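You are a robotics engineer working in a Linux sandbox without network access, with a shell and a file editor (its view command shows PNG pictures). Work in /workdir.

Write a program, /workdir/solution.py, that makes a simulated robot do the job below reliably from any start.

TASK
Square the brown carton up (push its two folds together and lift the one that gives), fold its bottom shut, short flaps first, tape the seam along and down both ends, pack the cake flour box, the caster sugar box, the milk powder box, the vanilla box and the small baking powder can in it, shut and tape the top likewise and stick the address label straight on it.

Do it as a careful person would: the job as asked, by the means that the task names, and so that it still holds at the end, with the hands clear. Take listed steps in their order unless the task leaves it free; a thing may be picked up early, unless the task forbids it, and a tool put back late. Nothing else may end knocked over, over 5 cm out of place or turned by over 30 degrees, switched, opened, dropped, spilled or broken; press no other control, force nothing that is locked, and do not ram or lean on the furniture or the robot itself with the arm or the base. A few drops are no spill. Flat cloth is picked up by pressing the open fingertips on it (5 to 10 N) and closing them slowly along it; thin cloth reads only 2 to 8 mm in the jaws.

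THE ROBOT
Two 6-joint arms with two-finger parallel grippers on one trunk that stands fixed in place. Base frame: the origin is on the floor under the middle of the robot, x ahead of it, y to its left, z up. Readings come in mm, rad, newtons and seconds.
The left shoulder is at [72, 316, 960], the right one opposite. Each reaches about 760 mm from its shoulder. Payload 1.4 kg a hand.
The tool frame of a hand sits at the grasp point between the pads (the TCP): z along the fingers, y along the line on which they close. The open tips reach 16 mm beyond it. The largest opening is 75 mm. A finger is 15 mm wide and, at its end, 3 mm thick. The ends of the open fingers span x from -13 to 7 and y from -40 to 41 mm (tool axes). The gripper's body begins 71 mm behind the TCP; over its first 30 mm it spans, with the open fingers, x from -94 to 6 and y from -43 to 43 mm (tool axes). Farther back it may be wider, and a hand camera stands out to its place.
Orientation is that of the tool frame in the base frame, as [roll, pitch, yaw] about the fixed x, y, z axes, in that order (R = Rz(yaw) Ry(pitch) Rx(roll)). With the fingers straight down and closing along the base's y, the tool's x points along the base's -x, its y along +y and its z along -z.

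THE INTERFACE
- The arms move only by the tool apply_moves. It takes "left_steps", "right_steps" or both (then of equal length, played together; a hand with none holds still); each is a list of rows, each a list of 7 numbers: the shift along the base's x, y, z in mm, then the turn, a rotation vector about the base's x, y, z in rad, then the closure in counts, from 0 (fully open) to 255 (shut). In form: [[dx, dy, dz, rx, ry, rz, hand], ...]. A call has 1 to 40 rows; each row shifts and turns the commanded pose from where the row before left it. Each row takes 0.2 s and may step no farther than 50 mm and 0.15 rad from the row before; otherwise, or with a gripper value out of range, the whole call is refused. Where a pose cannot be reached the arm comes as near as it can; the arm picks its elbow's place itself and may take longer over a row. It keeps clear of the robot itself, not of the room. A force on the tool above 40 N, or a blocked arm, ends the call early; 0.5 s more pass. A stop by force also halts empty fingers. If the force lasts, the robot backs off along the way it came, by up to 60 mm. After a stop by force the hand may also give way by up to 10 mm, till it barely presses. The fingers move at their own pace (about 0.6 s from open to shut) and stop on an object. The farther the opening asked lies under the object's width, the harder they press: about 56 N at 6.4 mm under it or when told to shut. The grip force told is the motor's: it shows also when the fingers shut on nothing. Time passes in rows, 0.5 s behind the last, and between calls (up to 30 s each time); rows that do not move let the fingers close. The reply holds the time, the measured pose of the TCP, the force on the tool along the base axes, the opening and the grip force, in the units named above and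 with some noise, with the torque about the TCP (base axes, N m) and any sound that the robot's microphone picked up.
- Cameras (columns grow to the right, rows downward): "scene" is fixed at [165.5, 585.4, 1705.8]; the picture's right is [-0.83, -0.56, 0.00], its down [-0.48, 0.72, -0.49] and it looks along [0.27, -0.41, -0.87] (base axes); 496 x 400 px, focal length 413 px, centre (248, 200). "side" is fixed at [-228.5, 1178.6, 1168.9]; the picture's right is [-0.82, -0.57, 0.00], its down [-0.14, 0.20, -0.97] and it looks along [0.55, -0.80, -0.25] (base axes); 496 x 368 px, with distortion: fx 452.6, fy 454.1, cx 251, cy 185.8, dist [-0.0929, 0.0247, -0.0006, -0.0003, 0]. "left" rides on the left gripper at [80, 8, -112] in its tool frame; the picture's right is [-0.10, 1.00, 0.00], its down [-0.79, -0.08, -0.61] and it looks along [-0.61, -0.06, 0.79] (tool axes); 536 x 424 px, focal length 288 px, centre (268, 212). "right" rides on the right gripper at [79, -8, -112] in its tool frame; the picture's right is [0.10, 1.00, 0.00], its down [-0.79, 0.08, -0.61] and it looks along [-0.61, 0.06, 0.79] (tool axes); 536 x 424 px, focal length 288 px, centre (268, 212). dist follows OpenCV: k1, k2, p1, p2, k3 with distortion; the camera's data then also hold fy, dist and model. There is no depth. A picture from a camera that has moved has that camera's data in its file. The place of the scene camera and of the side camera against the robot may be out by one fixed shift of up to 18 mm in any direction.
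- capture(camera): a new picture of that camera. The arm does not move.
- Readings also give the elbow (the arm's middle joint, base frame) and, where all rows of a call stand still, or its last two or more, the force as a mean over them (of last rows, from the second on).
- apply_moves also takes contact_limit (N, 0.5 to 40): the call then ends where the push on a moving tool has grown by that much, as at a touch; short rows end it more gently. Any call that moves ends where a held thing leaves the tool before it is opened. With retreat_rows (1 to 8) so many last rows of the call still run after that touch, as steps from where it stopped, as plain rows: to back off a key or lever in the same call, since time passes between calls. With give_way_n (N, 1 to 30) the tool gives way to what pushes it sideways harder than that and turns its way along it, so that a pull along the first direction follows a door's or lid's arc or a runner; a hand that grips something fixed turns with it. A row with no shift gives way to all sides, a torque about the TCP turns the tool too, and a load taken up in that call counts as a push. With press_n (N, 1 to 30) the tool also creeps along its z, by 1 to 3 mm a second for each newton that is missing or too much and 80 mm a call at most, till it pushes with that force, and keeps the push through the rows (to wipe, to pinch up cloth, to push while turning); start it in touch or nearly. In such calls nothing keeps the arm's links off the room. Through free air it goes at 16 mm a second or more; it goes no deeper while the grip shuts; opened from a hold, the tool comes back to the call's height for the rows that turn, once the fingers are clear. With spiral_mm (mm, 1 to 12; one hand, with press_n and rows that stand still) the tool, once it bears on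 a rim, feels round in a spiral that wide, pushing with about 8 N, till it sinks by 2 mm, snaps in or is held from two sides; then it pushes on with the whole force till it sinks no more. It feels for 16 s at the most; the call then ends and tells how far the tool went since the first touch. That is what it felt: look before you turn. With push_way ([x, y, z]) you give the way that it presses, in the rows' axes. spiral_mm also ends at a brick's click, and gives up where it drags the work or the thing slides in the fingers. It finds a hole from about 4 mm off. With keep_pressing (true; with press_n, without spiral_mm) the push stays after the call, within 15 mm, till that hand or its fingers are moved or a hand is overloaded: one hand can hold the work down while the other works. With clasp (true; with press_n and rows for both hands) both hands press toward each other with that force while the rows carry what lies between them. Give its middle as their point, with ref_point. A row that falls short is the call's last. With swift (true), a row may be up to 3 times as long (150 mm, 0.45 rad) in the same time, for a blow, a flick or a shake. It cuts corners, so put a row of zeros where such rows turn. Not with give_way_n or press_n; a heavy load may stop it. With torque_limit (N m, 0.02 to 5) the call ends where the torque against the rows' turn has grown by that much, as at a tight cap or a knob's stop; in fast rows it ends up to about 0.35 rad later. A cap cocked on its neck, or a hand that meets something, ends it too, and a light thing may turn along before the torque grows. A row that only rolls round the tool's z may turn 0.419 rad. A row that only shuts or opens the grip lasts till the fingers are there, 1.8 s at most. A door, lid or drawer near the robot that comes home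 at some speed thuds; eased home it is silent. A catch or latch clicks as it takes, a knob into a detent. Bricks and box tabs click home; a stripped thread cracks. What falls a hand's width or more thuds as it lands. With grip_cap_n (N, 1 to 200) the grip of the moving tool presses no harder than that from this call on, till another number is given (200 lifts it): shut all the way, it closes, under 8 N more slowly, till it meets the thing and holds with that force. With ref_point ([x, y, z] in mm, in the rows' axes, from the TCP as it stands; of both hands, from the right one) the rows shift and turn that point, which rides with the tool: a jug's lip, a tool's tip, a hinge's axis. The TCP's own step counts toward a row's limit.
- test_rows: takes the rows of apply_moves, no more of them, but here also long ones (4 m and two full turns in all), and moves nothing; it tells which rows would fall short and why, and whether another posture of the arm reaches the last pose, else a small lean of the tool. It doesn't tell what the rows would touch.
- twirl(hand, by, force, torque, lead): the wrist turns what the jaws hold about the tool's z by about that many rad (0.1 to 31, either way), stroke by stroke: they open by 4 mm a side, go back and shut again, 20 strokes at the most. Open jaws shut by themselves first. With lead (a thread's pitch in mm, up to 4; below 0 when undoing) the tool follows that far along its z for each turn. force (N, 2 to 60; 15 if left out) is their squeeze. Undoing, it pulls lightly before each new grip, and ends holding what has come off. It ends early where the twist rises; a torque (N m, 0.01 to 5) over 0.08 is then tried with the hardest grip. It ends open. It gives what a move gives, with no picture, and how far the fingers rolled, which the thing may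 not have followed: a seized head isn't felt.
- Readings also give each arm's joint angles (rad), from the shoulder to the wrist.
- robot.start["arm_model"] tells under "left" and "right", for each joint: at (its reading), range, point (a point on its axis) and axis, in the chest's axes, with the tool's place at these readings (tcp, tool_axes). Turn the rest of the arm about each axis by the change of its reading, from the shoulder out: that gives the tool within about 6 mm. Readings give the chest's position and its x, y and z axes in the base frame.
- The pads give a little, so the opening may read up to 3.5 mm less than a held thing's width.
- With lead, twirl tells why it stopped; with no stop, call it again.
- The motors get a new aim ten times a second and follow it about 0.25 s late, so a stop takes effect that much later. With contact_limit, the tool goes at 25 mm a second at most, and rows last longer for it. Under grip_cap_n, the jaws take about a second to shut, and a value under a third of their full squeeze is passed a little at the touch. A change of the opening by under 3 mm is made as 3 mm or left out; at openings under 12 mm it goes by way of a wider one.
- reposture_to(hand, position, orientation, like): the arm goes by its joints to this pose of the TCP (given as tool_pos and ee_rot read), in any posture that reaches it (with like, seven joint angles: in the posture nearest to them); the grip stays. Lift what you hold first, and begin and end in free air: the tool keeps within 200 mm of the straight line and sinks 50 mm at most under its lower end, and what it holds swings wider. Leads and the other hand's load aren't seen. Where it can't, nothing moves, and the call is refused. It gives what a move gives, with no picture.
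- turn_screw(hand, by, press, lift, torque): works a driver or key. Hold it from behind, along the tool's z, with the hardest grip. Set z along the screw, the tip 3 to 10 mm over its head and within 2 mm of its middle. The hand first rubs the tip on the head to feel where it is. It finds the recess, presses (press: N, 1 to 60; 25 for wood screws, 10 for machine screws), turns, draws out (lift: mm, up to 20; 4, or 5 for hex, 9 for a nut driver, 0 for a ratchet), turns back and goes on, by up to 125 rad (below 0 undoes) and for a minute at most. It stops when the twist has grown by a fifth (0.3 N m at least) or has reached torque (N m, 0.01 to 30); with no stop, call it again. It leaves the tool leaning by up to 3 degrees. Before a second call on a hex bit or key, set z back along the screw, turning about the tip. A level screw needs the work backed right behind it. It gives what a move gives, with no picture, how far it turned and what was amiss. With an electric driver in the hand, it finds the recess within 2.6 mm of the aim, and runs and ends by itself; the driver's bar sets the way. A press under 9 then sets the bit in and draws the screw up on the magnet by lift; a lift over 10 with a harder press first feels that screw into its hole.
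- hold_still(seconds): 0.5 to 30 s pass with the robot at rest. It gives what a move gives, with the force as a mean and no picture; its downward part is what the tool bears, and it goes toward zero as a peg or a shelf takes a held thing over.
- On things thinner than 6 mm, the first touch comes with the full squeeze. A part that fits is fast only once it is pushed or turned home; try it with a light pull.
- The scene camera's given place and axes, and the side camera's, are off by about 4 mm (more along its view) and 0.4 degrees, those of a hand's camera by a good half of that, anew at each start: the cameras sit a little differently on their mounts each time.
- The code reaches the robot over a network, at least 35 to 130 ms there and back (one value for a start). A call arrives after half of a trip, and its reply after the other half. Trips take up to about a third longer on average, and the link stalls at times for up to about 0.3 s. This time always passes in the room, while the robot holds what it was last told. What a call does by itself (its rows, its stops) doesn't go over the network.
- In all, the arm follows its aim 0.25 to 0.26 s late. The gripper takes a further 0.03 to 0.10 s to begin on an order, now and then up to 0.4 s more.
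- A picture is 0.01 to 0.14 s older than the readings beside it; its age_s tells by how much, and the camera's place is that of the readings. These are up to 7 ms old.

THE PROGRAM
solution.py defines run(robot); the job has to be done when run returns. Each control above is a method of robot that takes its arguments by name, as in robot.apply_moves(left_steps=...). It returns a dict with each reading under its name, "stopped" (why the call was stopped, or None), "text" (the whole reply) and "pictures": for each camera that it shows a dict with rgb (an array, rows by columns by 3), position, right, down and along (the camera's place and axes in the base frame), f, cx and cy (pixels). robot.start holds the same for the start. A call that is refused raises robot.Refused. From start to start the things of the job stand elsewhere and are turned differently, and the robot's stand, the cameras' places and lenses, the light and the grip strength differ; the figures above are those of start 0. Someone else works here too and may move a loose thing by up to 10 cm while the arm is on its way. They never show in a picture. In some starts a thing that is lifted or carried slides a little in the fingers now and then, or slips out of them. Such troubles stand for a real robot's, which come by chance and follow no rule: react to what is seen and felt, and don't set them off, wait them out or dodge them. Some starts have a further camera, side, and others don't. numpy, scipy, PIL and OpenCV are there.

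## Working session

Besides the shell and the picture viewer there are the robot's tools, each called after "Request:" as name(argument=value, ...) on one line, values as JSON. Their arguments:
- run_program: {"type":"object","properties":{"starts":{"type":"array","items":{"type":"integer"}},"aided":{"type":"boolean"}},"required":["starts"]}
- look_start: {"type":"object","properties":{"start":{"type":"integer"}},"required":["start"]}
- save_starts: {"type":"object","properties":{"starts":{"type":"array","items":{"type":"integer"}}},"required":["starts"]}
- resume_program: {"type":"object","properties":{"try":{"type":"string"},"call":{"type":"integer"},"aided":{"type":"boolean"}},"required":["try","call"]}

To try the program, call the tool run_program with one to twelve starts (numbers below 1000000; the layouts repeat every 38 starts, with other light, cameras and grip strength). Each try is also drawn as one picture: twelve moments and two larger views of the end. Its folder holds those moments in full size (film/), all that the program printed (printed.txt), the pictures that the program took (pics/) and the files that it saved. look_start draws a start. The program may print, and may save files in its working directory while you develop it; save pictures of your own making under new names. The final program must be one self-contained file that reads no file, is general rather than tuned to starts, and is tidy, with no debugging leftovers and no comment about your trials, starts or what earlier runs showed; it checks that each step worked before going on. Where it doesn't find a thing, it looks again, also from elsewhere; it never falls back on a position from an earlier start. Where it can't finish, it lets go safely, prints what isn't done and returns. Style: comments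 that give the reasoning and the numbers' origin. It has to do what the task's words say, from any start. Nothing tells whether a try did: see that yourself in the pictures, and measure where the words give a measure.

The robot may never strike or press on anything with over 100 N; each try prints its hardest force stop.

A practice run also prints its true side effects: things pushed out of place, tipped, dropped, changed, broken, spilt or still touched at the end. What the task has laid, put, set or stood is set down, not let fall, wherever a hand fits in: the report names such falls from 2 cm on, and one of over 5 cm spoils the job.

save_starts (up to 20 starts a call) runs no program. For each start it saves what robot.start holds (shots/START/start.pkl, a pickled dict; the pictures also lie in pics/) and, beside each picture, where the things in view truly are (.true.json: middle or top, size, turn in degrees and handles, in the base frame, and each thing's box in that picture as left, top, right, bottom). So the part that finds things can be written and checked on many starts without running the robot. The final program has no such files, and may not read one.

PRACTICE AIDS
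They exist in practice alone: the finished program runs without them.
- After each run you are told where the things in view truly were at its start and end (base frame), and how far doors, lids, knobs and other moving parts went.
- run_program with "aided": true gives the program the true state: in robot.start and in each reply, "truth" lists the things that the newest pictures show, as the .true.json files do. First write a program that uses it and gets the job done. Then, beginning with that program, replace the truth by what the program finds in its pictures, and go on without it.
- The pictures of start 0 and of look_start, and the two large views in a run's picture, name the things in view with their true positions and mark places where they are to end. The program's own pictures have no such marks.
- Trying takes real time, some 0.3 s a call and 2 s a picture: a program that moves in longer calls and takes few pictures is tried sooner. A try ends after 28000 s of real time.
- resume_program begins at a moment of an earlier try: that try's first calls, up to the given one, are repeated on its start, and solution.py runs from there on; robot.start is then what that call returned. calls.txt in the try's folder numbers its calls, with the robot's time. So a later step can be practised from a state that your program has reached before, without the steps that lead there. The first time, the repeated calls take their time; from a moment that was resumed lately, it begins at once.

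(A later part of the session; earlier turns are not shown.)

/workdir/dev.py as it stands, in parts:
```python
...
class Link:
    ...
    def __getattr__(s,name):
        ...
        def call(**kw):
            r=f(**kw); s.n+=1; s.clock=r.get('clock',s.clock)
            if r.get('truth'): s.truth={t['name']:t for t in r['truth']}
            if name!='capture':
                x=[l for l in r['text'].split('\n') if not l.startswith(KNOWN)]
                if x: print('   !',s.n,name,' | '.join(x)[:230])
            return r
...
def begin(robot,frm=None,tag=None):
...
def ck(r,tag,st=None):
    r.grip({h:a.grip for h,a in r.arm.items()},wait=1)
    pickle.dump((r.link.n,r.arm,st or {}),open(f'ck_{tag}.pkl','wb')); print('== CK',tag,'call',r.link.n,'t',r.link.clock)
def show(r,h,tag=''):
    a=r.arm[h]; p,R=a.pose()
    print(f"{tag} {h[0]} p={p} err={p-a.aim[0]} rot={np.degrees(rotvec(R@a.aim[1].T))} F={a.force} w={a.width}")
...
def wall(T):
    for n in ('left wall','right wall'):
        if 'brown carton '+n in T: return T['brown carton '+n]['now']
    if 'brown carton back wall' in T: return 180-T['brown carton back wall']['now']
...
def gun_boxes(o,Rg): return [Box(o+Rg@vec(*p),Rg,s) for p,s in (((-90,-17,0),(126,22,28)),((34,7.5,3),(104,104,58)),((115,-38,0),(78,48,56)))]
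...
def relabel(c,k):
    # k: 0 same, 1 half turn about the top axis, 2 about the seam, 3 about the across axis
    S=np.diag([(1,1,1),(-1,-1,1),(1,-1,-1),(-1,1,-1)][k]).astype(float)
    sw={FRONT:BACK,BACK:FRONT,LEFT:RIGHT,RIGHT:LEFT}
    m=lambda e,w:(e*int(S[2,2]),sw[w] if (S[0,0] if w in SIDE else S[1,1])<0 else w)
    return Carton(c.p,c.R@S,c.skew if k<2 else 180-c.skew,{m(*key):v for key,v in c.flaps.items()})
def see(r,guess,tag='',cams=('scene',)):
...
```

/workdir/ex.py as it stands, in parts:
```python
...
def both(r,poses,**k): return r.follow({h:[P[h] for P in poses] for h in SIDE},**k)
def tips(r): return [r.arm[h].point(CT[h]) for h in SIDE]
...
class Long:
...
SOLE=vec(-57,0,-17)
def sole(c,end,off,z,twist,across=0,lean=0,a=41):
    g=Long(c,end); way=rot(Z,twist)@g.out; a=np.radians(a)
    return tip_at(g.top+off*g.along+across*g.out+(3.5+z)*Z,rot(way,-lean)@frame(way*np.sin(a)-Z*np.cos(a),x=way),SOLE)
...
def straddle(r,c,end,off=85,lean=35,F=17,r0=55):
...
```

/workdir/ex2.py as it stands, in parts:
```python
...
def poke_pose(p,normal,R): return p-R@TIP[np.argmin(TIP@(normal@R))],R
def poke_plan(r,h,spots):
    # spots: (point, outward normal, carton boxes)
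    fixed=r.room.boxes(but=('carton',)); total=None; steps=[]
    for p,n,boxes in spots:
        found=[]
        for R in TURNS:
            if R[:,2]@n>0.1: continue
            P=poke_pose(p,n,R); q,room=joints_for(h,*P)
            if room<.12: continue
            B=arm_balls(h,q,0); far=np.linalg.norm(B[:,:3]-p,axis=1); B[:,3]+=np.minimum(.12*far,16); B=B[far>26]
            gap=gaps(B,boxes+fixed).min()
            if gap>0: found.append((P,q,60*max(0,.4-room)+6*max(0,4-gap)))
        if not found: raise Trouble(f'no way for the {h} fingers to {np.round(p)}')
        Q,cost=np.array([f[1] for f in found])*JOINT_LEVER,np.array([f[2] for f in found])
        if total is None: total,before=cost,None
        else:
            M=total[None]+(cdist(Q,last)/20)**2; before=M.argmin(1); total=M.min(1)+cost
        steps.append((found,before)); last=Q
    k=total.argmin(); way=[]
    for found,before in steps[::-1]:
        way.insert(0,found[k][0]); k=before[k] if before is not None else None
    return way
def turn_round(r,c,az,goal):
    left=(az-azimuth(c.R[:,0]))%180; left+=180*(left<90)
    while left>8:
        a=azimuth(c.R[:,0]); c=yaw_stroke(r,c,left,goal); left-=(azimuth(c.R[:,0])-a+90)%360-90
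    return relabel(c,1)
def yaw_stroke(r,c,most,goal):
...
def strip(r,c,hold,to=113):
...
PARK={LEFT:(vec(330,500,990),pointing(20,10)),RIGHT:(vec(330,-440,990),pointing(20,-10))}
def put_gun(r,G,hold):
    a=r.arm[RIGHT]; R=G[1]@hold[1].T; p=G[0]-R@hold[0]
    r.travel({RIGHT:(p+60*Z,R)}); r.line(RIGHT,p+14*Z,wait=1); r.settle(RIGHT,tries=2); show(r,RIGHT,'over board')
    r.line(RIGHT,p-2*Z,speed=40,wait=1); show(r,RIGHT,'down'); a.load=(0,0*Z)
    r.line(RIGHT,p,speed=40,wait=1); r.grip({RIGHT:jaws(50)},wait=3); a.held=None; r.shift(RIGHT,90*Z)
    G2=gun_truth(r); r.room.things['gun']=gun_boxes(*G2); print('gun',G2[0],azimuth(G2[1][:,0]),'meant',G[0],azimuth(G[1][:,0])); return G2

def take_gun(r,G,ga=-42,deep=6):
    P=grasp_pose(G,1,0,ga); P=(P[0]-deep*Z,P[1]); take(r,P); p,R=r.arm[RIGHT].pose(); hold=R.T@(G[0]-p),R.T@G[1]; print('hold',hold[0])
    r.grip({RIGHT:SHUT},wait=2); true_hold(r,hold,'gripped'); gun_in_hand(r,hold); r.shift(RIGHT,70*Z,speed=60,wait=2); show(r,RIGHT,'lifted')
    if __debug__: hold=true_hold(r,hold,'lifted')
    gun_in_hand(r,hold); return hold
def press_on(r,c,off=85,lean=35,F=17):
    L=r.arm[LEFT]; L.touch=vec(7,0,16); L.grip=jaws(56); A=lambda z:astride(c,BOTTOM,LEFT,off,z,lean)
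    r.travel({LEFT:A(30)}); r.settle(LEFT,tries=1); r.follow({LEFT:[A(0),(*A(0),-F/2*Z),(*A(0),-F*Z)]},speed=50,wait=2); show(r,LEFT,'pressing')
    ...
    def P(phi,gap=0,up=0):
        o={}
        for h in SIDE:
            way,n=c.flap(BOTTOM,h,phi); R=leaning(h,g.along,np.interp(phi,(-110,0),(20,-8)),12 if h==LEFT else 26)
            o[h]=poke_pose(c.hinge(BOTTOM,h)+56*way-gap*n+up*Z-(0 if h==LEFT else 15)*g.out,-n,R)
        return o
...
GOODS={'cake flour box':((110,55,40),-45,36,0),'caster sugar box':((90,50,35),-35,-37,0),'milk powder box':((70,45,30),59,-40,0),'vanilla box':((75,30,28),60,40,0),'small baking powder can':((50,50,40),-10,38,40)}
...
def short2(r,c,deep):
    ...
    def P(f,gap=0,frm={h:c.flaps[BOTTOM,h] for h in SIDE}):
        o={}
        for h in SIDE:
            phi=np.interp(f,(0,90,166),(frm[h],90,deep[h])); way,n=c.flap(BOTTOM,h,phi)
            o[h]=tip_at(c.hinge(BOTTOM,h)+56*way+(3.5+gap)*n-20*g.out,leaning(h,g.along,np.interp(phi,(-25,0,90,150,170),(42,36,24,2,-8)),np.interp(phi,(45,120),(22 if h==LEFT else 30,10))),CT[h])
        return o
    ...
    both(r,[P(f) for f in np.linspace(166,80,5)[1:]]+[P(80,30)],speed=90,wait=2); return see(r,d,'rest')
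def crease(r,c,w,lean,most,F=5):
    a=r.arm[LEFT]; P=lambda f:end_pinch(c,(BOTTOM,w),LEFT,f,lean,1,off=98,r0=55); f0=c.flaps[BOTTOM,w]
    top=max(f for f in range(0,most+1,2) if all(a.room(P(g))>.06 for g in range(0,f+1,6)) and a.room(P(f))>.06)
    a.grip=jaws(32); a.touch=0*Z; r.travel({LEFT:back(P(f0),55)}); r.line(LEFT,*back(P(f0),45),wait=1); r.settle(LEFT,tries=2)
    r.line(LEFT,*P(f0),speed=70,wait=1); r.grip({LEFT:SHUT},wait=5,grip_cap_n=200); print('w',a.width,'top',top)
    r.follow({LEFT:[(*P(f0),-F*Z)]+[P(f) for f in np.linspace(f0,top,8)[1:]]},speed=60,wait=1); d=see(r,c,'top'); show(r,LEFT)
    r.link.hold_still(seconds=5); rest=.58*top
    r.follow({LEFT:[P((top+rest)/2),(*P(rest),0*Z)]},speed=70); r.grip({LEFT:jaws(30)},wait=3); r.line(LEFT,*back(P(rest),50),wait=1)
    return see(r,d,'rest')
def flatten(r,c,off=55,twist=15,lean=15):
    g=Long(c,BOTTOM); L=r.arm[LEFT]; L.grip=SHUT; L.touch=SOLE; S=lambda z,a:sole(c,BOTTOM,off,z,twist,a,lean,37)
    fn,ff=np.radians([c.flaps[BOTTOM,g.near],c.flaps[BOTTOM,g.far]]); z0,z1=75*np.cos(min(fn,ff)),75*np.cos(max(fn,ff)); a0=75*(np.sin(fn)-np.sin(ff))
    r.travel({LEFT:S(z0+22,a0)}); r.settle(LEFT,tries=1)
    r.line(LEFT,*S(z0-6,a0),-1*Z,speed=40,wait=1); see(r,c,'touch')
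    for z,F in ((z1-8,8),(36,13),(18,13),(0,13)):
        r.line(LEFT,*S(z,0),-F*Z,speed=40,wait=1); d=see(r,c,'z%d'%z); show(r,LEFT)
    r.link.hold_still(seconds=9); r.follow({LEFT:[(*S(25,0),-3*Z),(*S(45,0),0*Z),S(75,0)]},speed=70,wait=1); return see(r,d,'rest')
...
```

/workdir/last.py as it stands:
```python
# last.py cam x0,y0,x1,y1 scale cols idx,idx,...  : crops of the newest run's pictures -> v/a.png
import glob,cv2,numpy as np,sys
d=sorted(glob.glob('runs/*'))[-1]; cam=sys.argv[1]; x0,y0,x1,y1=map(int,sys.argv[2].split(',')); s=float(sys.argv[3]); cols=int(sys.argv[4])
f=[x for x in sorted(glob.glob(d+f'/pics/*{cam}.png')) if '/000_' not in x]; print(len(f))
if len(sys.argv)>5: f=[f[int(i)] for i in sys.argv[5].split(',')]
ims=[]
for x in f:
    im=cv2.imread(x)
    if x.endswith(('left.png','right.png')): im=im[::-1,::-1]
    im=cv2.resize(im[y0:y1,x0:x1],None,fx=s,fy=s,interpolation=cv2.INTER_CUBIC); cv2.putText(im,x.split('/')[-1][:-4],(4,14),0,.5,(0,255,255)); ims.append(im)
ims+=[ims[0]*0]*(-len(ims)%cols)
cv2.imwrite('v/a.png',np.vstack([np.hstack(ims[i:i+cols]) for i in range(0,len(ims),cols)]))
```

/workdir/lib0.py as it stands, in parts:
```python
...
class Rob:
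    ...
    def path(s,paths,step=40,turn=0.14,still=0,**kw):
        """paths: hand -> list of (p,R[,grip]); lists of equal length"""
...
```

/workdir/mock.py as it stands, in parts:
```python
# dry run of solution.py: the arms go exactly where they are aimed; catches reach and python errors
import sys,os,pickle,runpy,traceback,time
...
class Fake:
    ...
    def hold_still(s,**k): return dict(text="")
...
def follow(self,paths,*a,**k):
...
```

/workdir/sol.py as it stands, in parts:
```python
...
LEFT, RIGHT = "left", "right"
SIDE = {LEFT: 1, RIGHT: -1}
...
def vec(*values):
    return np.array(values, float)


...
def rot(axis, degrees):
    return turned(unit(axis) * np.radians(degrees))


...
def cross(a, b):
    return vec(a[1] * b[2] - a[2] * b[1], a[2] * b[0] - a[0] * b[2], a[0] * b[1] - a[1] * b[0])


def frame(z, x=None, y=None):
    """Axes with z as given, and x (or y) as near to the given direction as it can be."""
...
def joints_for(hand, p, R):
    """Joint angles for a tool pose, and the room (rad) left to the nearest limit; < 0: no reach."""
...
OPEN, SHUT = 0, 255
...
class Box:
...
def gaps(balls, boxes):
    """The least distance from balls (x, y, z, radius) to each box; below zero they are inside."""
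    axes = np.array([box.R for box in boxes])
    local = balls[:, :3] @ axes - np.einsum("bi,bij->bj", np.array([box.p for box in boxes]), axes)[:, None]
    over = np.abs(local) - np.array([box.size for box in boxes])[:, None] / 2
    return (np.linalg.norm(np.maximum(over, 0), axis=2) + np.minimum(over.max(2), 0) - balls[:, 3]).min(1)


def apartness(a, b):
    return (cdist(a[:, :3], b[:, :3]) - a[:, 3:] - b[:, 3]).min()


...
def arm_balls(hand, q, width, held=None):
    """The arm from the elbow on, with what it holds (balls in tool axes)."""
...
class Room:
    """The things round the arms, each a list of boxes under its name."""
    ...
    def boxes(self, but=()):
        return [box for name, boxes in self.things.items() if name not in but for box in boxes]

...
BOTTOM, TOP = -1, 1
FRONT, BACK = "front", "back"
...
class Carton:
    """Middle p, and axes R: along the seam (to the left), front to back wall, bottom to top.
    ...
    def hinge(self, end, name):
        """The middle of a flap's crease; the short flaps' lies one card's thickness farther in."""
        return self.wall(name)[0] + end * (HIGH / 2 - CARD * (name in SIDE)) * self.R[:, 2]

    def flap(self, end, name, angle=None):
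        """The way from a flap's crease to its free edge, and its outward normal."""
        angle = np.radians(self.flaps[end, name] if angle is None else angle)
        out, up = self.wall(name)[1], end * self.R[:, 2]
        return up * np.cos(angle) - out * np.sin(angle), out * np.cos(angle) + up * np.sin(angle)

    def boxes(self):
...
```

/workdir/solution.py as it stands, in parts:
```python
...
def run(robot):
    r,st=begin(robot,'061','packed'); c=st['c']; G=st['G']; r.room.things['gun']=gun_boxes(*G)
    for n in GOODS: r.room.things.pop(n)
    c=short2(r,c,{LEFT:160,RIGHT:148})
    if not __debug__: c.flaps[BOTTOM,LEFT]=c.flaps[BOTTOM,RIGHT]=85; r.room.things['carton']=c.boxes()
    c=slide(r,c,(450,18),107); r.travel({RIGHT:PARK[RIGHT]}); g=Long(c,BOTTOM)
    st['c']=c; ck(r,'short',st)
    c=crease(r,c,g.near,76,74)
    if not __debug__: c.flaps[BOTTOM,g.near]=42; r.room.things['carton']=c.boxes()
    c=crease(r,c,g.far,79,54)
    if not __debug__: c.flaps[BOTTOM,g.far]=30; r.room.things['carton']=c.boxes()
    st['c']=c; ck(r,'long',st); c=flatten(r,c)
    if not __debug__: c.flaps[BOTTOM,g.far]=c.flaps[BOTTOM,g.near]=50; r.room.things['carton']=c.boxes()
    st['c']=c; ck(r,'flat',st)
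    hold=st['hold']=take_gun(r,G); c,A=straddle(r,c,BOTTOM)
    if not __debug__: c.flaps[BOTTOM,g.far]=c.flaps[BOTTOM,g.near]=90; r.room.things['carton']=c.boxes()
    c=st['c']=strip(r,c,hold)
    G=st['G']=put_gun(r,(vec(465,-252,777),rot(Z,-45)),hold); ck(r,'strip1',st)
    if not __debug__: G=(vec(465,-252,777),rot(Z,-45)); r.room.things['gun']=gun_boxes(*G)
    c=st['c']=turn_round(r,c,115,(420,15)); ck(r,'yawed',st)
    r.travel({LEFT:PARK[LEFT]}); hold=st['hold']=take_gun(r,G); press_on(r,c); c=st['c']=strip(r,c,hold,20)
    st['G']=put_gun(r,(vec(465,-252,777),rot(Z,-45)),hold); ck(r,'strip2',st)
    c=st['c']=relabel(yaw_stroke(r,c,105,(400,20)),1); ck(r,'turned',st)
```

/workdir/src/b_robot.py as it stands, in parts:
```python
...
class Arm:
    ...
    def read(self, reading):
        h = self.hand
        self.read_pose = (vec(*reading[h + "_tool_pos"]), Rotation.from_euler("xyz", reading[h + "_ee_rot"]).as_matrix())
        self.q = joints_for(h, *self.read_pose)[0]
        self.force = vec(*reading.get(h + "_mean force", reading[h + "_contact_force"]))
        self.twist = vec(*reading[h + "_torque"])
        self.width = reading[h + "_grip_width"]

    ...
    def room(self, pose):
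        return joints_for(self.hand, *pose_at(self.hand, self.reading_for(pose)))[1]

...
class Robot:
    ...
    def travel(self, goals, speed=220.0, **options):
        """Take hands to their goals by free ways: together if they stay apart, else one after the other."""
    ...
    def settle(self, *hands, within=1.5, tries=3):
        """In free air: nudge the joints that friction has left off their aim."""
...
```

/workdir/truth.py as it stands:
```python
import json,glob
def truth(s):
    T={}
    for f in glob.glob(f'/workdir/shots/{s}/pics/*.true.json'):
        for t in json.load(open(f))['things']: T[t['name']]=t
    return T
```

```bash
cd /workdir && python3 - <<'EOF'
s=open('ex2.py').read()
s=s.replace("def poke_plan(r,h,spots):","def poke_plan(r,h,spots,others=None):")
s=s.replace("            if gap>0: found","            if gap>0 and (others is None or apartness(arm_balls(h,q,0),others)>30): found")
s+='''
def spread(r,c,deep=-22,F=6,hold=6):
    g=Long(c,BOTTOM); ways={}; ns={}; others=None
    for h,w in ((LEFT,g.far),(RIGHT,g.near)):
        spots=[]
        for phi in (c.flaps[BOTTOM,w],deep):
            d=copy.deepcopy(c); d.flaps[BOTTOM,w]=phi; way,n=d.flap(BOTTOM,w); spots.append((d.hinge(BOTTOM,w)+54*way,-n,d.boxes()))
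        ways[h]=poke_plan(r,h,spots,others); ns[h]=spots[0][1]; others=np.vstack([arm_balls(h,joints_for(h,p+16*ns[h],R)[0],0) for p,R in ways[h][:1]])
        r.arm[h].grip=SHUT; r.arm[h].touch=vec(-3,0,16); print(h,[np.round(R[:,2],2) for p,R in ways[h]])
    off=lambda i,g,f=0,z=0:{h:(ways[h][i][0]+g*ns[h]+z*Z,ways[h][i][1],-f*ns[h]) for h in SIDE}
    r.travel({h:P[:2] for h,P in off(0,16,0,45).items()}); r.settle(*SIDE,tries=1)
    both(r,[off(0,16),off(0,-2,0),off(1,0,F)],speed=60,wait=2); d=see(r,c,'spread'); print(tips(r)); r.link.hold_still(seconds=hold)
    both(r,[off(0,0),off(0,12,0,45)],speed=70,wait=1); return see(r,d,'rest')
'''
open('ex2.py','w').write(s)
s=open('solution.py').read()
s=s.replace("    c=short2(","    c=spread(r,c)\n    if not __debug__: c.flaps[BOTTOM,FRONT]=c.flaps[BOTTOM,BACK]=-5; r.room.things['carton']=c.boxes()\n    c=short2(")
open('solution.py','w').write(s)
EOF
python3 -O mock.py 1 | head -20| cut -c1-200
```

```text
Traceback (most recent call last):
  File "/workdir/mock.py", line 35, in <module>
    try: runpy.run_path('/workdir/solution.py')['run'](Fake()); print('MOCK OK calls',len(ROWS),'robot s',round(sum(ROWS)*.2+len(ROWS)*.6),'cpu',round(time.time()-t,1),file=out)
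         ~~~~~~~~~~~~~~~~~~~~~~~~~~~~~~~~~~~~~~~~~~~~~^^^^^^^^
  File "/workdir/solution.py", line 8, in run
    c=spread(r,c)
  File "/workdir/ex2.py", line 187, in spread
    ways[h]=poke_plan(r,h,spots,others); ns[h]=spots[0][1]; others=np.vstack([arm_balls(h,joints_for(h,p+16*ns[h],R)[0],0) for p,R in ways[h][:1]])
            ~~~~~~~~~^^^^^^^^^^^^^^^^^^
  File "/workdir/ex2.py", line 19, in poke_plan
    if not found: raise Trouble(f'no way for the {h} fingers to {np.round(p)}')
                  ^^^^^^^^^^^^^^^^^^^^^^^^^^^^^^^^^^^^^^^^^^^^^^^^^^^^^^^^^^^^^
sol.Trouble: no way for the right fingers to [358. -31. 897.]

left [array([ 0.5,  0. , -0.9]), array([ 0.5,  0. , -0.9])]
```

```bash
cd /workdir && python3 - <<'EOF'
s=open('ex2.py').read()
s=s.replace("spots.append((d.hinge(BOTTOM,w)+54*way,-n,d.boxes()))","spots.append((d.hinge(BOTTOM,w)+54*way,-n,d.boxes()+[Box(g.top-SIDE[h]*200*g.along+320*Z,c.R,(400,600,400))]))")
s=s.replace("ways[h]=poke_plan(r,h,spots,others); ns[h]=spots[0][1]; others=np.vstack([arm_balls(h,joints_for(h,p+16*ns[h],R)[0],0) for p,R in ways[h][:1]])","ways[h]=poke_plan(r,h,spots); ns[h]=spots[0][1]")
s=s.replace("print(h,[np.round(R[:,2],2) for p,R in ways[h]])","print(h,[np.round(100*c.R.T@R[:,k]) for p,R in ways[h] for k in (2,0)])")
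open('ex2.py','w').write(s)
EOF
python3 -O mock.py 1 | head -20| cut -c1-200
```

```text
Traceback (most recent call last):
  File "/workdir/mock.py", line 35, in <module>
    try: runpy.run_path('/workdir/solution.py')['run'](Fake()); print('MOCK OK calls',len(ROWS),'robot s',round(sum(ROWS)*.2+len(ROWS)*.6),'cpu',round(time.time()-t,1),file=out)
         ~~~~~~~~~~~~~~~~~~~~~~~~~~~~~~~~~~~~~~~~~~~~~^^^^^^^^
  File "/workdir/solution.py", line 8, in run
    c=spread(r,c)
  File "/workdir/ex2.py", line 187, in spread
    ways[h]=poke_plan(r,h,spots); ns[h]=spots[0][1]
            ~~~~~~~~~^^^^^^^^^^^
  File "/workdir/ex2.py", line 19, in poke_plan
    if not found: raise Trouble(f'no way for the {h} fingers to {np.round(p)}')
                  ^^^^^^^^^^^^^^^^^^^^^^^^^^^^^^^^^^^^^^^^^^^^^^^^^^^^^^^^^^^^^
sol.Trouble: no way for the left fingers to [469.  56. 896.]
```

```bash
cd /workdir && python3 - <<'EOF'
s=open('ex2.py').read()
a=s.index("        spots=[]\n        for phi in (c.flaps"); b=s.index("        r.arm[h].grip=SHUT; r.arm[h].touch=vec(-3,0,16); print")
s=s[:a]+'''        ns[h]=-c.wall(w)[1]; l=np.radians(33); R=rot(cross(Z,ns[h]),6)@frame(-Z*np.cos(l)-SIDE[h]*g.along*np.sin(l),x=SIDE[h]*g.along)
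        ways[h]=[poke_pose(c.hinge(BOTTOM,w)+52*c.flap(BOTTOM,w,phi)[0],ns[h],R) for phi in (c.flaps[BOTTOM,w],deep)]
'''+s[b:]
open('ex2.py','w').write(s)
EOF
python3 -O mock.py 1 | head -20| cut -c1-200
```

```text
MOCK OK calls 105 robot s 289 cpu 12.5
left [array([-54.,   9.,  83.]), array([84.,  6., 54.]), array([-54.,   9.,  83.]), array([84.,  6., 54.])]
right [array([54., -9., 83.]), array([-84.,  -6.,  54.]), array([54., -9., 83.]), array([-84.,  -6.,  54.])]
   near travel 352 {'l|r': -6}
   near both 90 {'l|carton': -2, 'r|carton': -2, 'l|r': -6}
spread
[array([487.7,  59.8, 895.6]), array([334.1, -38.2, 896.4])]
   ! 447 hold_still 
   near both 90 {'l|carton': -1, 'r|carton': -1, 'l|r': 1}
rest
   near both 90 {'l|carton': -9, 'r|carton': -3}
deep
   ! 448 hold_still 
   near both 90 {'l|carton': 1}
rest
   near both 90 {'l|carton': -2, 'r|carton': -2}
   near both 90 {'l|carton': -2, 'r|carton': -1}
clasp
   near both 90 {'l|carton': -2, 'r|carton': 2}
slid
```

```bash
cd /workdir && sed -i 's/R=rot(cross(Z,ns\[h\]),6)@frame/R=rot(cross(Z,ns[h]),-10)@frame/; s/off(0,16,0,45)/off(0,15,0,45)/; s/\[off(0,16),off(0,-2,0),off(1,0,F)\]/[off(0,15),off(0,6,0),off(1,0,F)]/; s/\[off(0,0),off(0,12,0,45)\]/[off(0,4),off(0,8,0,45)]/' ex2.py && python3 -O mock.py 1 | head -20| cut -c1-200
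```

```text
MOCK OK calls 103 robot s 283 cpu 10.6
left [array([-54., -14.,  83.]), array([84., -9., 54.]), array([-54., -14.,  83.]), array([84., -9., 54.])]
right [array([54., 15., 83.]), array([-84.,  10.,  54.]), array([54., 15., 83.]), array([-84.,  10.,  54.])]
   near both 90 {'l|carton': -2, 'r|carton': -2}
spread
[array([477.6,  73.2, 886.5]), array([344.2, -51.6, 885.5])]
   ! 447 hold_still 
   near both 90 {'l|carton': -1, 'r|carton': -1}
rest
   near both 90 {'l|carton': -9, 'r|carton': -3}
deep
   ! 448 hold_still 
   near both 90 {'l|carton': 1}
rest
   near both 90 {'l|carton': -2, 'r|carton': -2}
   near both 90 {'l|carton': -2, 'r|carton': -1}
clasp
   near both 90 {'l|carton': -2, 'r|carton': 2}
slid
   near both 90 {'l|carton': 0, 'r|carton': 0}
```

Request:
resume_program(try="061_start36", call=446, aided=true)

```text
start 36: the program crashed; ended at 991 s after 127 calls; force stops 1, the hardest at 42 N; side effects: kit tray was pushed out of place; picture: runs/063_start36/film.png
truly, at the start (base frame, mm): brown carton middle [423.0, 95.0, 742.0], turned -88.0 degrees; cake flour box middle [457.0, 333.0, 764.0], turned -170.0 degrees; brown carton inside top [379.0, 94.0, 818.0], turned -88.0 degrees; caster sugar box middle [442.0, 417.0, 761.0], turned -170.0 degrees; milk powder box middle [472.0, 500.0, 759.0], turned -170.0 degrees; vanilla box middle [455.0, 566.0, 758.0], turned -170.0 degrees; small baking powder can middle [365.0, 514.0, 764.0], turned -170.0 degrees; address label middle [393.0, -417.0, 823.0], turned -88.0 degrees; brown carton back bottom flap middle [338.0, -57.0, 751.0], turned to 0.0 degrees (shut 90.0, open 0.0); brown carton front bottom flap middle [334.0, 92.0, 742.0], turned to 0.0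 degrees (shut 90.0, open 0.0); brown carton left bottom flap middle [337.0, 128.0, 748.0], turned to 0.0 degrees (shut 90.0, open 0.0); brown carton back wall middle [427.0, -55.0, 751.0], turned to 178.0 degrees (shut 90.0, open 0.0); brown carton left wall middle [422.0, 130.0, 748.0], turned to 2.0 degrees (shut 90.0, open 0.0); brown carton back top flap middle [516.0, -53.0, 751.0], turned to 0.0 degrees (shut 90.0, open 0.0); brown carton front top flap middle [512.0, 97.0, 742.0], turned to 0.0 degrees (shut 90.0, open 0.0); brown carton left top flap middle [507.0, 132.0, 748.0], turned to 0.0 degrees (shut 90.0, open 0.0)
truly, at the end (base frame, mm): brown carton middle [436.0, -3.0, 792.0], turned 157.0 degrees; cake flour box middle [530.0, 89.0, 767.0], turned 160.0 degrees; brown carton inside top [466.0, 67.0, 748.0], turned 157.0 degrees; caster sugar box middle [502.0, 44.0, 765.0], turned 160.0 degrees; milk powder box middle [409.0, 116.0, 762.0], turned 157.0 degrees; vanilla box middle [439.0, 144.0, 761.0], turned 157.0 degrees; small baking powder can middle [500.0, 102.0, 807.0], turned 161.0 degrees; address label middle [393.0, -417.0, 823.0], turned -88.0 degrees; brown carton right top flap middle [396.0, 97.0, 841.0], turned to 87.2 degrees (shut 90.0, open 0.0); brown carton left wall middle [568.0, 25.0, 792.0], turned to 88.6 degrees (shut 90.0, open 0.0); brown carton right bottom flap middle [397.0, 97.0, 745.0], turned to 89.7 degrees (shut 90.0, open 0.0); brown carton left top flap middle [537.0, 37.0, 859.0], turned to 58.1 degrees (shut 90.0, open 0.0); brown carton left bottom flap middle [532.0, 39.0, 745.0], turned to 89.7 degrees (shut 90.0, open 0.0); brown carton front top flap middle [436.0, -4.0, 881.0], turned to -1.7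 degrees (shut 90.0, open 0.0); brown carton front bottom flap middle [451.0, 32.0, 742.0], turned to 90.0 degrees (shut 90.0, open 0.0); brown carton back bottom flap middle [477.0, 105.0, 742.0], turned to 90.0 degrees (shut 90.0, open 0.0)
truly, parts that move: brown carton back bottom flap turns from 90 (shut) to 0 (open) degrees: 0 at the start, 0 to 90.2 on the way, 90 at the end; brown carton front bottom flap turns from 90 (shut) to 0 (open) degrees: 0 at the start, 0 to 90.2 on the way, 90 at the end; brown carton left bottom flap turns from 90 (shut) to 0 (open) degrees: 0 at the start, 0 to 89.8 on the way, 89.7 at the end; brown carton back wall turns from 90 (shut) to 0 (open) degrees: 178 at the start, 88.8 to 178 on the way, 91.4 at the end; brown carton left wall turns from 90 (shut) to 0 (open) degrees: 2 at the start, 2 to 88.6 on the way, 88.6 at the end; brown carton back top flap turns from 90 (shut) to 0 (open) degrees: 0 at the start, -19 to 8.1 on the way, 1 at the end; brown carton front top flap turns from 90 (shut) to 0 (open) degrees: 0 at the start, -24.9 to 7.8 on the way, -1.7 at the end; brown carton left top flap turns from 90 (shut) to 0 (open) degrees: 0 at the start, -24.9 to 98.7 on the way, 58.1 at the end
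Traceback (most recent call last):
  File "solution.py", line 26, in run
    c=st['c']=turn_round(r,c,115,(420,15)); ck(r,'yawed',st)
              ~~~~~~~~~~^^^^^^^^^^^^^^^^^^
  File "/workdir/ex2.py", line 32, in turn_round
    a=azimuth(c.R[:,0]); c=yaw_stroke(r,c,left,goal); left-=(azimuth(c.R[:,0])-a+90)%360-90
                           ~~~~~~~~~~^^^^^^^^^^^^^^^
  File "/workdir/ex2.py", line 43, in yaw_stroke
    ways[h]=poke_plan(r,h,[(k.p+rot(Z,deg*t)@F@d,m,k.boxes()) for t,k,m in zip(ts,cs,ns[h])])
            ~~~~~~~~~^^^^^^^^^^^^^^^^^^^^^^^^^^^^^^^^^^^^^^^^^^^^^^^^^^^^^^^^^^^^^^^^^^^^^^^^
  File "/workdir/ex2.py", line 19, in poke_plan
    if not found: raise Trouble(f'no way for the {h} fingers to {np.round(p)}')
                  ^^^^^^^^^^^^^^^^^^^^^^^^^^^^^^^^^^^^^^^^^^^^^^^^^^^^^^^^^^^^^
sol.Trouble: no way for the right fingers to [539.  11. 814.]
```

```bash
cd /workdir && cat $(ls -d runs/*|tail -1)/log.txt | cut -c1-200 | head -60; python3 last.py scene 70,110,310,300 1.5 4 0,1,2,3,4,5,6,7,8,9,10,11
```

```text
left [array([-54., -14.,  83.]), array([84., -9., 54.]), array([-54., -14.,  83.]), array([84., -9., 54.])]
right [array([54., 15., 83.]), array([-84.,  10.,  54.]), array([54., 15., 83.]), array([-84.,  10.,  54.])]
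spread #450 p [412.9   7.1 792.2] az 123 el 0 pitch -90 skew 92.5 tf=90 tl=90 tb=90 tr=90 bf=-25 bl=-26 bb=-19 br=-25 res 0.6/5
[array([482.8,  66.3, 898.7]), array([341.1, -44.9, 885.8])]
rest #453 p [412.9   7.1 792.2] az 123 el 0 pitch -90 skew 92.5 tf=90 tl=90 tb=90 tr=90 bf=-12 bl=-26 bb=-8 br=-25 res 0.6/5
deep #457 p [412.9   7.1 792.4] az 123 el 0 pitch -90 skew 92.5 tf=90 tl=90 tb=90 tr=90 bf=-12 bl=129 bb=-8 br=99 res 0.6/6
rest #460 p [413.    7.  792.4] az 123 el 0 pitch -90 skew 92.5 tf=90 tl=90 tb=90 tr=90 bf=-11 bl=79 bb=-8 br=59 res 0.6/6
clasp #465 p [416.2   2.  792.4] az 123 el -0 pitch -90 skew 92.4 tf=90 tl=90 tb=90 tr=90 bf=-11 bl=79 bb=-8 br=58 res 0.6/6
slid #467 p [452.4  11.5 792.4] az 106 el -0 pitch -90 skew 92.4 tf=90 tl=90 tb=90 tr=90 bf=-11 bl=79 bb=-8 br=58 res 0.6/6
free #469 p [452.4  12.  792.4] az 106 el -0 pitch -90 skew 92.5 tf=90 tl=90 tb=90 tr=90 bf=-11 bl=79 bb=-8 br=58 res 0.6/6
== CK short call 471 t 806.0
w 2.7 top 74
top #479 p [502.   23.7 823.5] az 105 el -0 pitch -121 skew 88.9 tf=90 tl=90 tb=90 tr=90 bf=8 bl=78 bb=-8 br=59 res 0.5/6
 l p=[469.  110.2 935.1] err=[64.  13.1 75.3] rot=[ -1.  -31.8   5.3] F=[-2.4  7.7 25.9] w=4.1
rest #484 p [478.8  22.6 792.3] az 95 el 0 pitch -90 skew 88.8 tf=90 tl=90 tb=90 tr=90 bl=79 bb=-8 br=58 res 0.7/6
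w 2.7 top 54
top #491 p [465.4  25.4 801.5] az 98 el 0 pitch -83 skew 91.4 tf=90 tl=90 tb=90 tr=90 bl=79 bb=8 br=59 res 0.3/6
 l p=[508.3 129.2 913.4] err=[ 7.1  7.8 36.7] rot=[-3.7  3.5 -1. ] F=[ 3.4  7.5 20.5] w=17.8
rest #496 p [463.4  17.2 792.4] az 101 el 0 pitch -90 skew 91.5 tf=90 tl=90 tb=90 tr=90 bl=79 br=59 res 0.5/5
== CK long call 497 t 865.4
touch #501 p [463.5  17.1 792.3] az 101 el 0 pitch -90 skew 91.5 tf=90 tl=90 tb=90 tr=90 bl=79 br=58 res 0.5/6
z66 #503 p [463.3  17.1 792.3] az 101 el 0 pitch -90 skew 91.5 tf=90 tl=90 tb=90 tr=90 bl=79 br=58 res 0.5/6
 l p=[494.1 105.3 923.7] err=[-5.9  4.6 -9.7] rot=[2.7 1.  0.6] F=[ 0.6 -0.3  9.9] w=0.0
z36 #505 p [463.2  17.1 792.3] az 101 el 0 pitch -90 skew 91.5 tf=90 tl=90 tb=90 tr=90 bf=3 bl=79 br=58 res 0.7/6
 l p=[496.  105.9 918.2] err=[-4.1  5.2 15.8] rot=[2.3 0.5 0.4] F=[-2.   0.5 28.9] w=0.0
z18 #507 p [463.3  17.1 792.3] az 101 el 0 pitch -90 skew 91.5 tf=90 tl=90 tb=90 tr=90 bf=3 bl=79 br=58 res 0.5/6
 l p=[496.  106.  916.3] err=[-4.   5.3 31.8] rot=[2.3 0.3 0.5] F=[-4.5  0.8 36.8] w=0.0
   ! 508 apply_moves stops so far: 1, the hardest at 42 N | stopped in row 3 (left hand): the force on the tool passed its limit at 42 N (the readings are from after the stop); the commanded pose is n
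z0 #509 p [463.5  17.1 792.3] az 101 el 0 pitch -90 skew 91.4 tf=90 tl=90 tb=90 tr=90 bf=3 bl=79 br=58 res 0.5/6
 l p=[498.7 106.  930.4] err=[0. 0. 0.] rot=[0. 0. 0.] F=[-2.9  1.   8.7] w=0.0
   ! 510 hold_still stops so far: 1, the hardest at 42 N
   ! 511 apply_moves stops so far: 1, the hardest at 42 N
rest #512 p [463.8  17.1 792.3] az 101 el 0 pitch -90 skew 91.4 tf=90 tl=90 tb=90 tr=90 bf=2 bl=79 br=58 res 0.5/6
   ! 513 apply_moves stops so far: 1, the hardest at 42 N
== CK flat call 513 t 891.6
   ! 514 apply_moves stops so far: 1, the hardest at 42 N
   ! 515 apply_moves stops so far: 1, the hardest at 42 N
   ! 516 apply_moves stops so far: 1, the hardest at 42 N
   ! 517 apply_moves stops so far: 1, the hardest at 42 N
   ! 518 apply_moves stops so far: 1, the hardest at 42 N
   ! 519 apply_moves stops so far: 1, the hardest at 42 N
gripped r p=[ 439.3 -219.4  774.4] err=[1.7 1.2 3.4] rot=[-0.  -0.3  0.1] F=[0.9 0.9 3.4] w=21.9
hold [ 41.7 -14.8  -2.4]
   ! 520 apply_moves stops so far: 1, the hardest at 42 N
gripped hold [ 66.4 -18.9  -2.3] [-0.2 -0.2 -1.8] tilt 0 0.0
   ! 522 apply_moves stops so far: 1, the hardest at 42 N
lifted r p=[ 435.  -222.4  837. ] err=[-2.6 -1.8 -4. ] rot=[-0.3  0.9  0.2] F=[-0.7  0.3 -6.5] w=21.9
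lifted hold [ 65.2 -18.8   0.3] [-0.2 -0.  -1.7] tilt 1 1.1
   ! 524 apply_moves stops so far: 1, the hardest at 42 N
   ! 525 apply_moves stops so far: 1, the hardest at 42 N
   ! 526 apply_moves stops so far: 1, the hardest at 42 N
   ! 527 apply_moves stops so far: 1, the hardest at 42 N
on #528 p [463.5  16.8 792.4] az 102 el 0 pitch -90 skew 91.4 tf=90 tl=90 tb=90 tr=90 bf=-2 bl=79 bb=1 br=58 res 0.6/4
 l p=[445.3 103.9 912.1] err=[-0.8  0.1 -2.9] rot=[-0.1  1.   0.2] F=[0.5 0.1 2.1] w=74.5
   ! 529 apply_moves stops so far: 1, the hardest at 42 N
72 #530 p [463.6  16.9 792.4] az 102 el 0 pitch -90 skew 91.4 tf=90 tl=90 tb=90 tr=90 bf=-2 bl=106 br=58 res 0.5/5
 l p=[431.2 114.1 854.3] err=[-15.   10.3 -26. ] rot=[3.3 5.5 0.8] F=[ 0.4 -0.9  6.8] w=47.0
   ! 531 apply_moves stops so far: 1, the hardest at 42 N
shut #532 p [452.5  50.6 792.4] az 99 el -0 pitch -90 skew 91.4 tf=90 tl=90 tb=90 tr=90 bf=-2 bl=144 br=58 res 0.6/5
 l p=[406.7 121.1 809.4] err=[-39.4  17.4 -54. ] rot=[ 6.5 10.6  0.4] F=[ 0.4 -1.9  2.8] w=38.9
34
```

View /workdir/v/a.png

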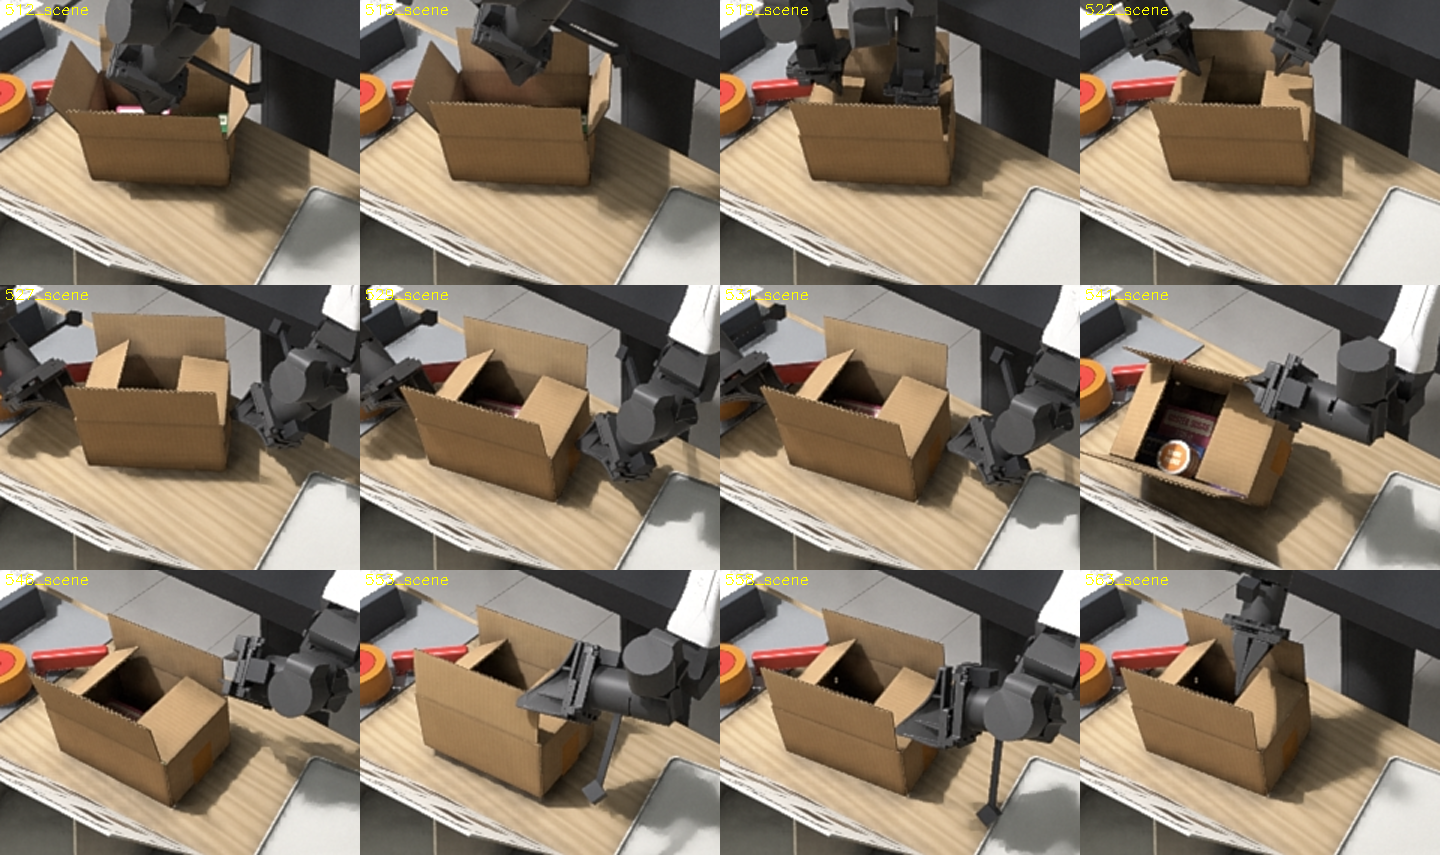

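```bash
cd /workdir && python3 - <<'EOF'
s=open('ex2.py').read()
s=s.replace("def crease(r,c,w,lean,most,F=5):","def crease(r,c,w,lean,most,F=5,held=None):")
s=s.replace("""    r.follow({LEFT:[(*P(f0),-F*Z)]+[P(f) for f in np.linspace(f0,top,8)[1:]]},speed=60,wait=1); d=see(r,c,'top'); show(r,LEFT)
""","""    r.follow({LEFT:[(*P(f0),-F*Z)]+[P(f) for f in np.linspace(f0,36,5)[1:]]},speed=60,wait=1); d=see(r,c,'mid'); show(r,LEFT)
    assert not __debug__ or d.flaps[BOTTOM,w]>20
    if held: r.follow({RIGHT:held},speed=100); r.travel({RIGHT:PARK[RIGHT]}); d=see(r,c,'sole off')
    r.follow({LEFT:[P(f) for f in np.linspace(36,top,5)[1:]]},speed=60,wait=1); d=see(r,c,'top'); show(r,LEFT)
""")
s+='''
def hold_shorts(r,c,twist=100,across=26):
    a=r.arm[RIGHT]; a.grip=SHUT; a.touch=SOLE; g=Long(c,BOTTOM)
    def S(z):
        p,R=sole(c,BOTTOM,0,z,twist,0,0,37); return p+across*g.out,R
    r.travel({RIGHT:S(62)}); r.settle(RIGHT,tries=1)
    r.follow({RIGHT:[S(35),(*S(-6),-4*Z)]},speed=60,wait=1); d=see(r,c,'held'); show(r,RIGHT)
    return d,[(*S(10),0*Z),S(95)]
'''
open('ex2.py','w').write(s)
EOF
cat > solution.py <<'EOF'
import sys; sys.path.insert(0,'/workdir')
from ex2 import *
import ex
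ex.carton_truth=lambda r,c,tag='':see(r,c,tag)
def run(robot):
    r,st=begin(robot,'063','short'); c=st['c']; G=st['G']; r.room.things['gun']=gun_boxes(*G); g=Long(c,BOTTOM)
    for n in GOODS: r.room.things.pop(n)
    c,way=hold_shorts(r,c)
    if not __debug__: c.flaps[BOTTOM,LEFT]=c.flaps[BOTTOM,RIGHT]=92; r.room.things['carton']=c.boxes()
    c=crease(r,c,g.near,76,74,held=way)
    if not __debug__: c.flaps[BOTTOM,g.near]=42; r.room.things['carton']=c.boxes()
    c=crease(r,c,g.far,79,54)
    if not __debug__: c.flaps[BOTTOM,g.far]=30; r.room.things['carton']=c.boxes()
    assert min(c.flaps[BOTTOM,w] for w in (FRONT,BACK))>20
    st['c']=c; ck(r,'long',st); c=flatten(r,c)
    if not __debug__: c.flaps[BOTTOM,g.far]=c.flaps[BOTTOM,g.near]=50; r.room.things['carton']=c.boxes()
    st['c']=c; ck(r,'flat',st)
    assert min(c.flaps[BOTTOM,w] for w in (FRONT,BACK))>42
    hold=st['hold']=take_gun(r,G); c,A=straddle(r,c,BOTTOM)
    if not __debug__: c.flaps[BOTTOM,g.far]=c.flaps[BOTTOM,g.near]=90; r.room.things['carton']=c.boxes()
    assert min(c.flaps[BOTTOM,w] for w in (FRONT,BACK))>85
    c=st['c']=strip(r,c,hold)
    assert min(c.flaps[BOTTOM,w] for w in (FRONT,BACK))>85
    G=st['G']=put_gun(r,(vec(460,-256,777),rot(Z,-45)),hold); ck(r,'strip1',st)
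    if not __debug__: G=(vec(465,-252,777),rot(Z,-45)); r.room.things['gun']=gun_boxes(*G)
    c=st['c']=turn_round(r,c,115,(415,15)); ck(r,'yawed',st)
    r.travel({LEFT:PARK[LEFT]}); hold=st['hold']=take_gun(r,G); press_on(r,c); c=st['c']=strip(r,c,hold,20)
    st['G']=put_gun(r,(vec(460,-256,777),rot(Z,-45)),hold); ck(r,'strip2',st)
    c=st['c']=relabel(yaw_stroke(r,c,105,(400,20)),1); ck(r,'turned',st)
EOF
sed -i "s/if not l.startswith(KNOWN)/if not l.startswith(KNOWN+('stops so far',))/" dev.py
python3 -O mock.py 1 | head -40| cut -c1-200
```

```text
  File "/workdir/solution.py", line 8, in run
    c,way=hold_shorts(r,c)
          ~~~~~~~~~~~^^^^^
  File "/workdir/ex2.py", line 199, in hold_shorts
    r.travel({RIGHT:S(62)}); r.settle(RIGHT,tries=1)
    ~~~~~~~~^^^^^^^^^^^^^^^
  File "/workdir/sol.py", line 352, in travel
    self.follow({hand: [pose_at(hand, q) for q in way]}, speed, **options)
    ~~~~~~~~~~~^^^^^^^^^^^^^^^^^^^^^^^^^^^^^^^^^^^^^^^^^^^^^^^^^^^^^^^^^^^
  File "/workdir/mock.py", line 32, in follow
    return _f(self,paths,*a,**k)
  File "/workdir/sol.py", line 296, in follow
    raise Trouble(f"the {hand} arm cannot reach {np.round(point[0])}")
sol.Trouble: the right arm cannot reach [461.  42. 942.]
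```

```bash
cd /workdir && cat > t15.py <<'EOF'
from ex2 import *
room=Room()
for x,y,az in ((452,12,106),(440,0,110),(440,60,110),(440,-40,105),(415,10,125)):
  al=rot(Z,az)@X; c=Carton(vec(x,y,792),np.column_stack([al,cross(-Z,al),-Z])); g=Long(c,BOTTOM)
  for w in (FRONT,BACK): c.flaps[BOTTOM,w]=-9
  for w in SIDE: c.flaps[BOTTOM,w]=110
  print(x,y,az)
  for twist in (60,75,90,105,120):
    o=[]
    for lean in (-30,-15,0,15,30):
        v=[]
        for z in (-6,62,95):
            p,R=sole(c,BOTTOM,0,z,twist,0,lean,37); q,rm=joints_for(RIGHT,p+26*g.out,R); v.append((rm,gaps(arm_balls(RIGHT,q,0),[b for i,b in enumerate(c.boxes()) if i in (1,7)]).min()))
        v=np.min(v,0); o.append('%5.2f/%3d'%tuple(v))
    print('  ',twist,*o)
EOF
python3 t15.py
```

```text
452 12 106
   60 -0.44/-11 -0.45/  0 -0.41/ 12 -0.35/ 15 -0.26/  8
   75 -0.46/ -6 -0.11/ -4 -0.11/ 15 -0.09/ 31 -0.03/ 16
   90 -0.84/-24 -0.42/  4  0.05/  7  0.21/ 17  0.23/ 27
   105 -1.15/-25 -0.75/ -8 -0.28/ -6  0.23/  2  0.54/ 13
   120 -1.39/-11 -1.02/-24 -0.60/  3 -0.13/ -9  0.36/  0
440 0 110
   60 -0.33/-11 -0.35/  0 -0.33/ 12 -0.28/ 15 -0.20/  8
   75 -0.42/ -9 -0.01/ -4 -0.02/ 15 -0.00/ 31  0.04/ 16
   90 -0.78/-20 -0.36/  0  0.11/  7  0.30/ 17  0.32/ 27
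   105 -1.07/-32 -0.67/ -6 -0.23/ -6  0.28/  2  0.64/ 13
   120 -1.28/-19 -0.93/-24 -0.53/  2 -0.19/ -9  0.38/  0
440 60 110
   60 -0.48/-11 -0.47/  0 -0.44/ 12 -0.37/ 15 -0.27/  8
   75 -0.64/ -8 -0.24/ -4 -0.14/ 15 -0.11/ 31 -0.04/ 16
   90 -1.03/-24 -0.60/  5 -0.13/  7  0.19/ 17  0.21/ 27
   105 -1.35/-11 -0.94/-12 -0.46/  6  0.05/  2  0.51/ 13
   120 -1.59/-13 -1.21/-10 -0.78/ -2 -0.31/ -9  0.18/  0
440 -40 105
   60 -0.34/-11 -0.36/  0 -0.34/ 12 -0.29/ 15 -0.21/  8
   75 -0.32/-13 -0.03/ -4 -0.04/ 15 -0.02/ 31  0.03/ 16
   90 -0.54/-14 -0.29/ -4  0.29/  7  0.29/ 17  0.30/ 27
   105 -0.83/-25 -0.45/ -1 -0.04/ -6  0.48/  2  0.63/ 13
   120 -1.04/-23 -0.69/ -8 -0.39/-10  0.11/ -9  0.56/  0
415 10 125
   60 -0.27/-11 -0.09/  0 -0.09/ 12 -0.07/ 15 -0.01/  8
   75 -0.60/-21 -0.25/ -4  0.23/ 15  0.23/ 31  0.25/ 16
   90 -0.90/-31 -0.50/ -3 -0.07/  7  0.47/ 17  0.56/ 27
   105 -1.13/-22 -0.77/-20 -0.36/ -4  0.11/  2  0.59/ 13
   120 -1.28/-16 -0.97/-29 -0.62/ -9 -0.34/ -9  0.12/  0
```

```bash
cd /workdir && cat > t15.py <<'EOF'
from ex2 import *
room=Room()
for x,y,az in ((452,12,106),(440,60,110)):
  al=rot(Z,az)@X; c=Carton(vec(x,y,792),np.column_stack([al,cross(-Z,al),-Z])); g=Long(c,BOTTOM)
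  c.flaps[BOTTOM,g.far]=-5;c.flaps[BOTTOM,g.near]=36
  for across in (26,34,42):
   for twist in (84,90):
    o=[]
    for lean in (5,10,15,20):
        v=[]
        for z in (-6,30,62,95):
            p,R=sole(c,BOTTOM,0,z,twist,0,lean,37); q,rm=joints_for(RIGHT,p+across*g.out,R); v.append((rm,*gaps(arm_balls(RIGHT,q,0),[b for i,b in enumerate(c.boxes()) if i in (1,7)])))
        v=np.min(v,0); o.append('%5.2f/%3d/%3d'%tuple(v))
    print('  ',across,twist,*o)
EOF
python3 t15.py
```

```text
   26 84  0.08/  3/ 15  0.08/  1/ 18  0.09/ -5/ 21  0.10/-10/ 24
   26 90  0.21/  6/  8  0.21/  1/ 11  0.21/ -6/ 15  0.22/-11/ 18
   34 84  0.08/ 11/  7  0.09/  8/ 10  0.09/  2/ 13  0.10/ -3/ 16
   34 90  0.14/ 14/  0  0.21/  8/  3  0.22/  1/  7  0.22/ -4/ 10
   42 84  0.09/ 19/  0  0.09/ 16/  2  0.10/ 10/  5  0.11/  4/  8
   42 90  0.07/ 22/ -7  0.22/ 15/ -4  0.22/  9/  0  0.22/  3/  2
   26 84  0.05/  3/ 15  0.06/  1/ 18  0.06/ -5/ 21  0.08/-10/ 24
   26 90  0.03/  6/  8  0.18/  1/ 11  0.19/ -6/ 15  0.19/-11/ 18
   34 84  0.06/ 11/  7  0.06/  8/ 10  0.07/  2/ 13  0.08/ -3/ 16
   34 90 -0.04/ 14/  0  0.13/  8/  3  0.19/  1/  7  0.20/ -4/ 10
   42 84  0.01/ 19/  0  0.07/ 16/  2  0.07/ 10/  5  0.08/  4/  8
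   42 90 -0.11/ 22/ -7  0.05/ 15/ -4  0.19/  9/  0  0.20/  3/  2
```

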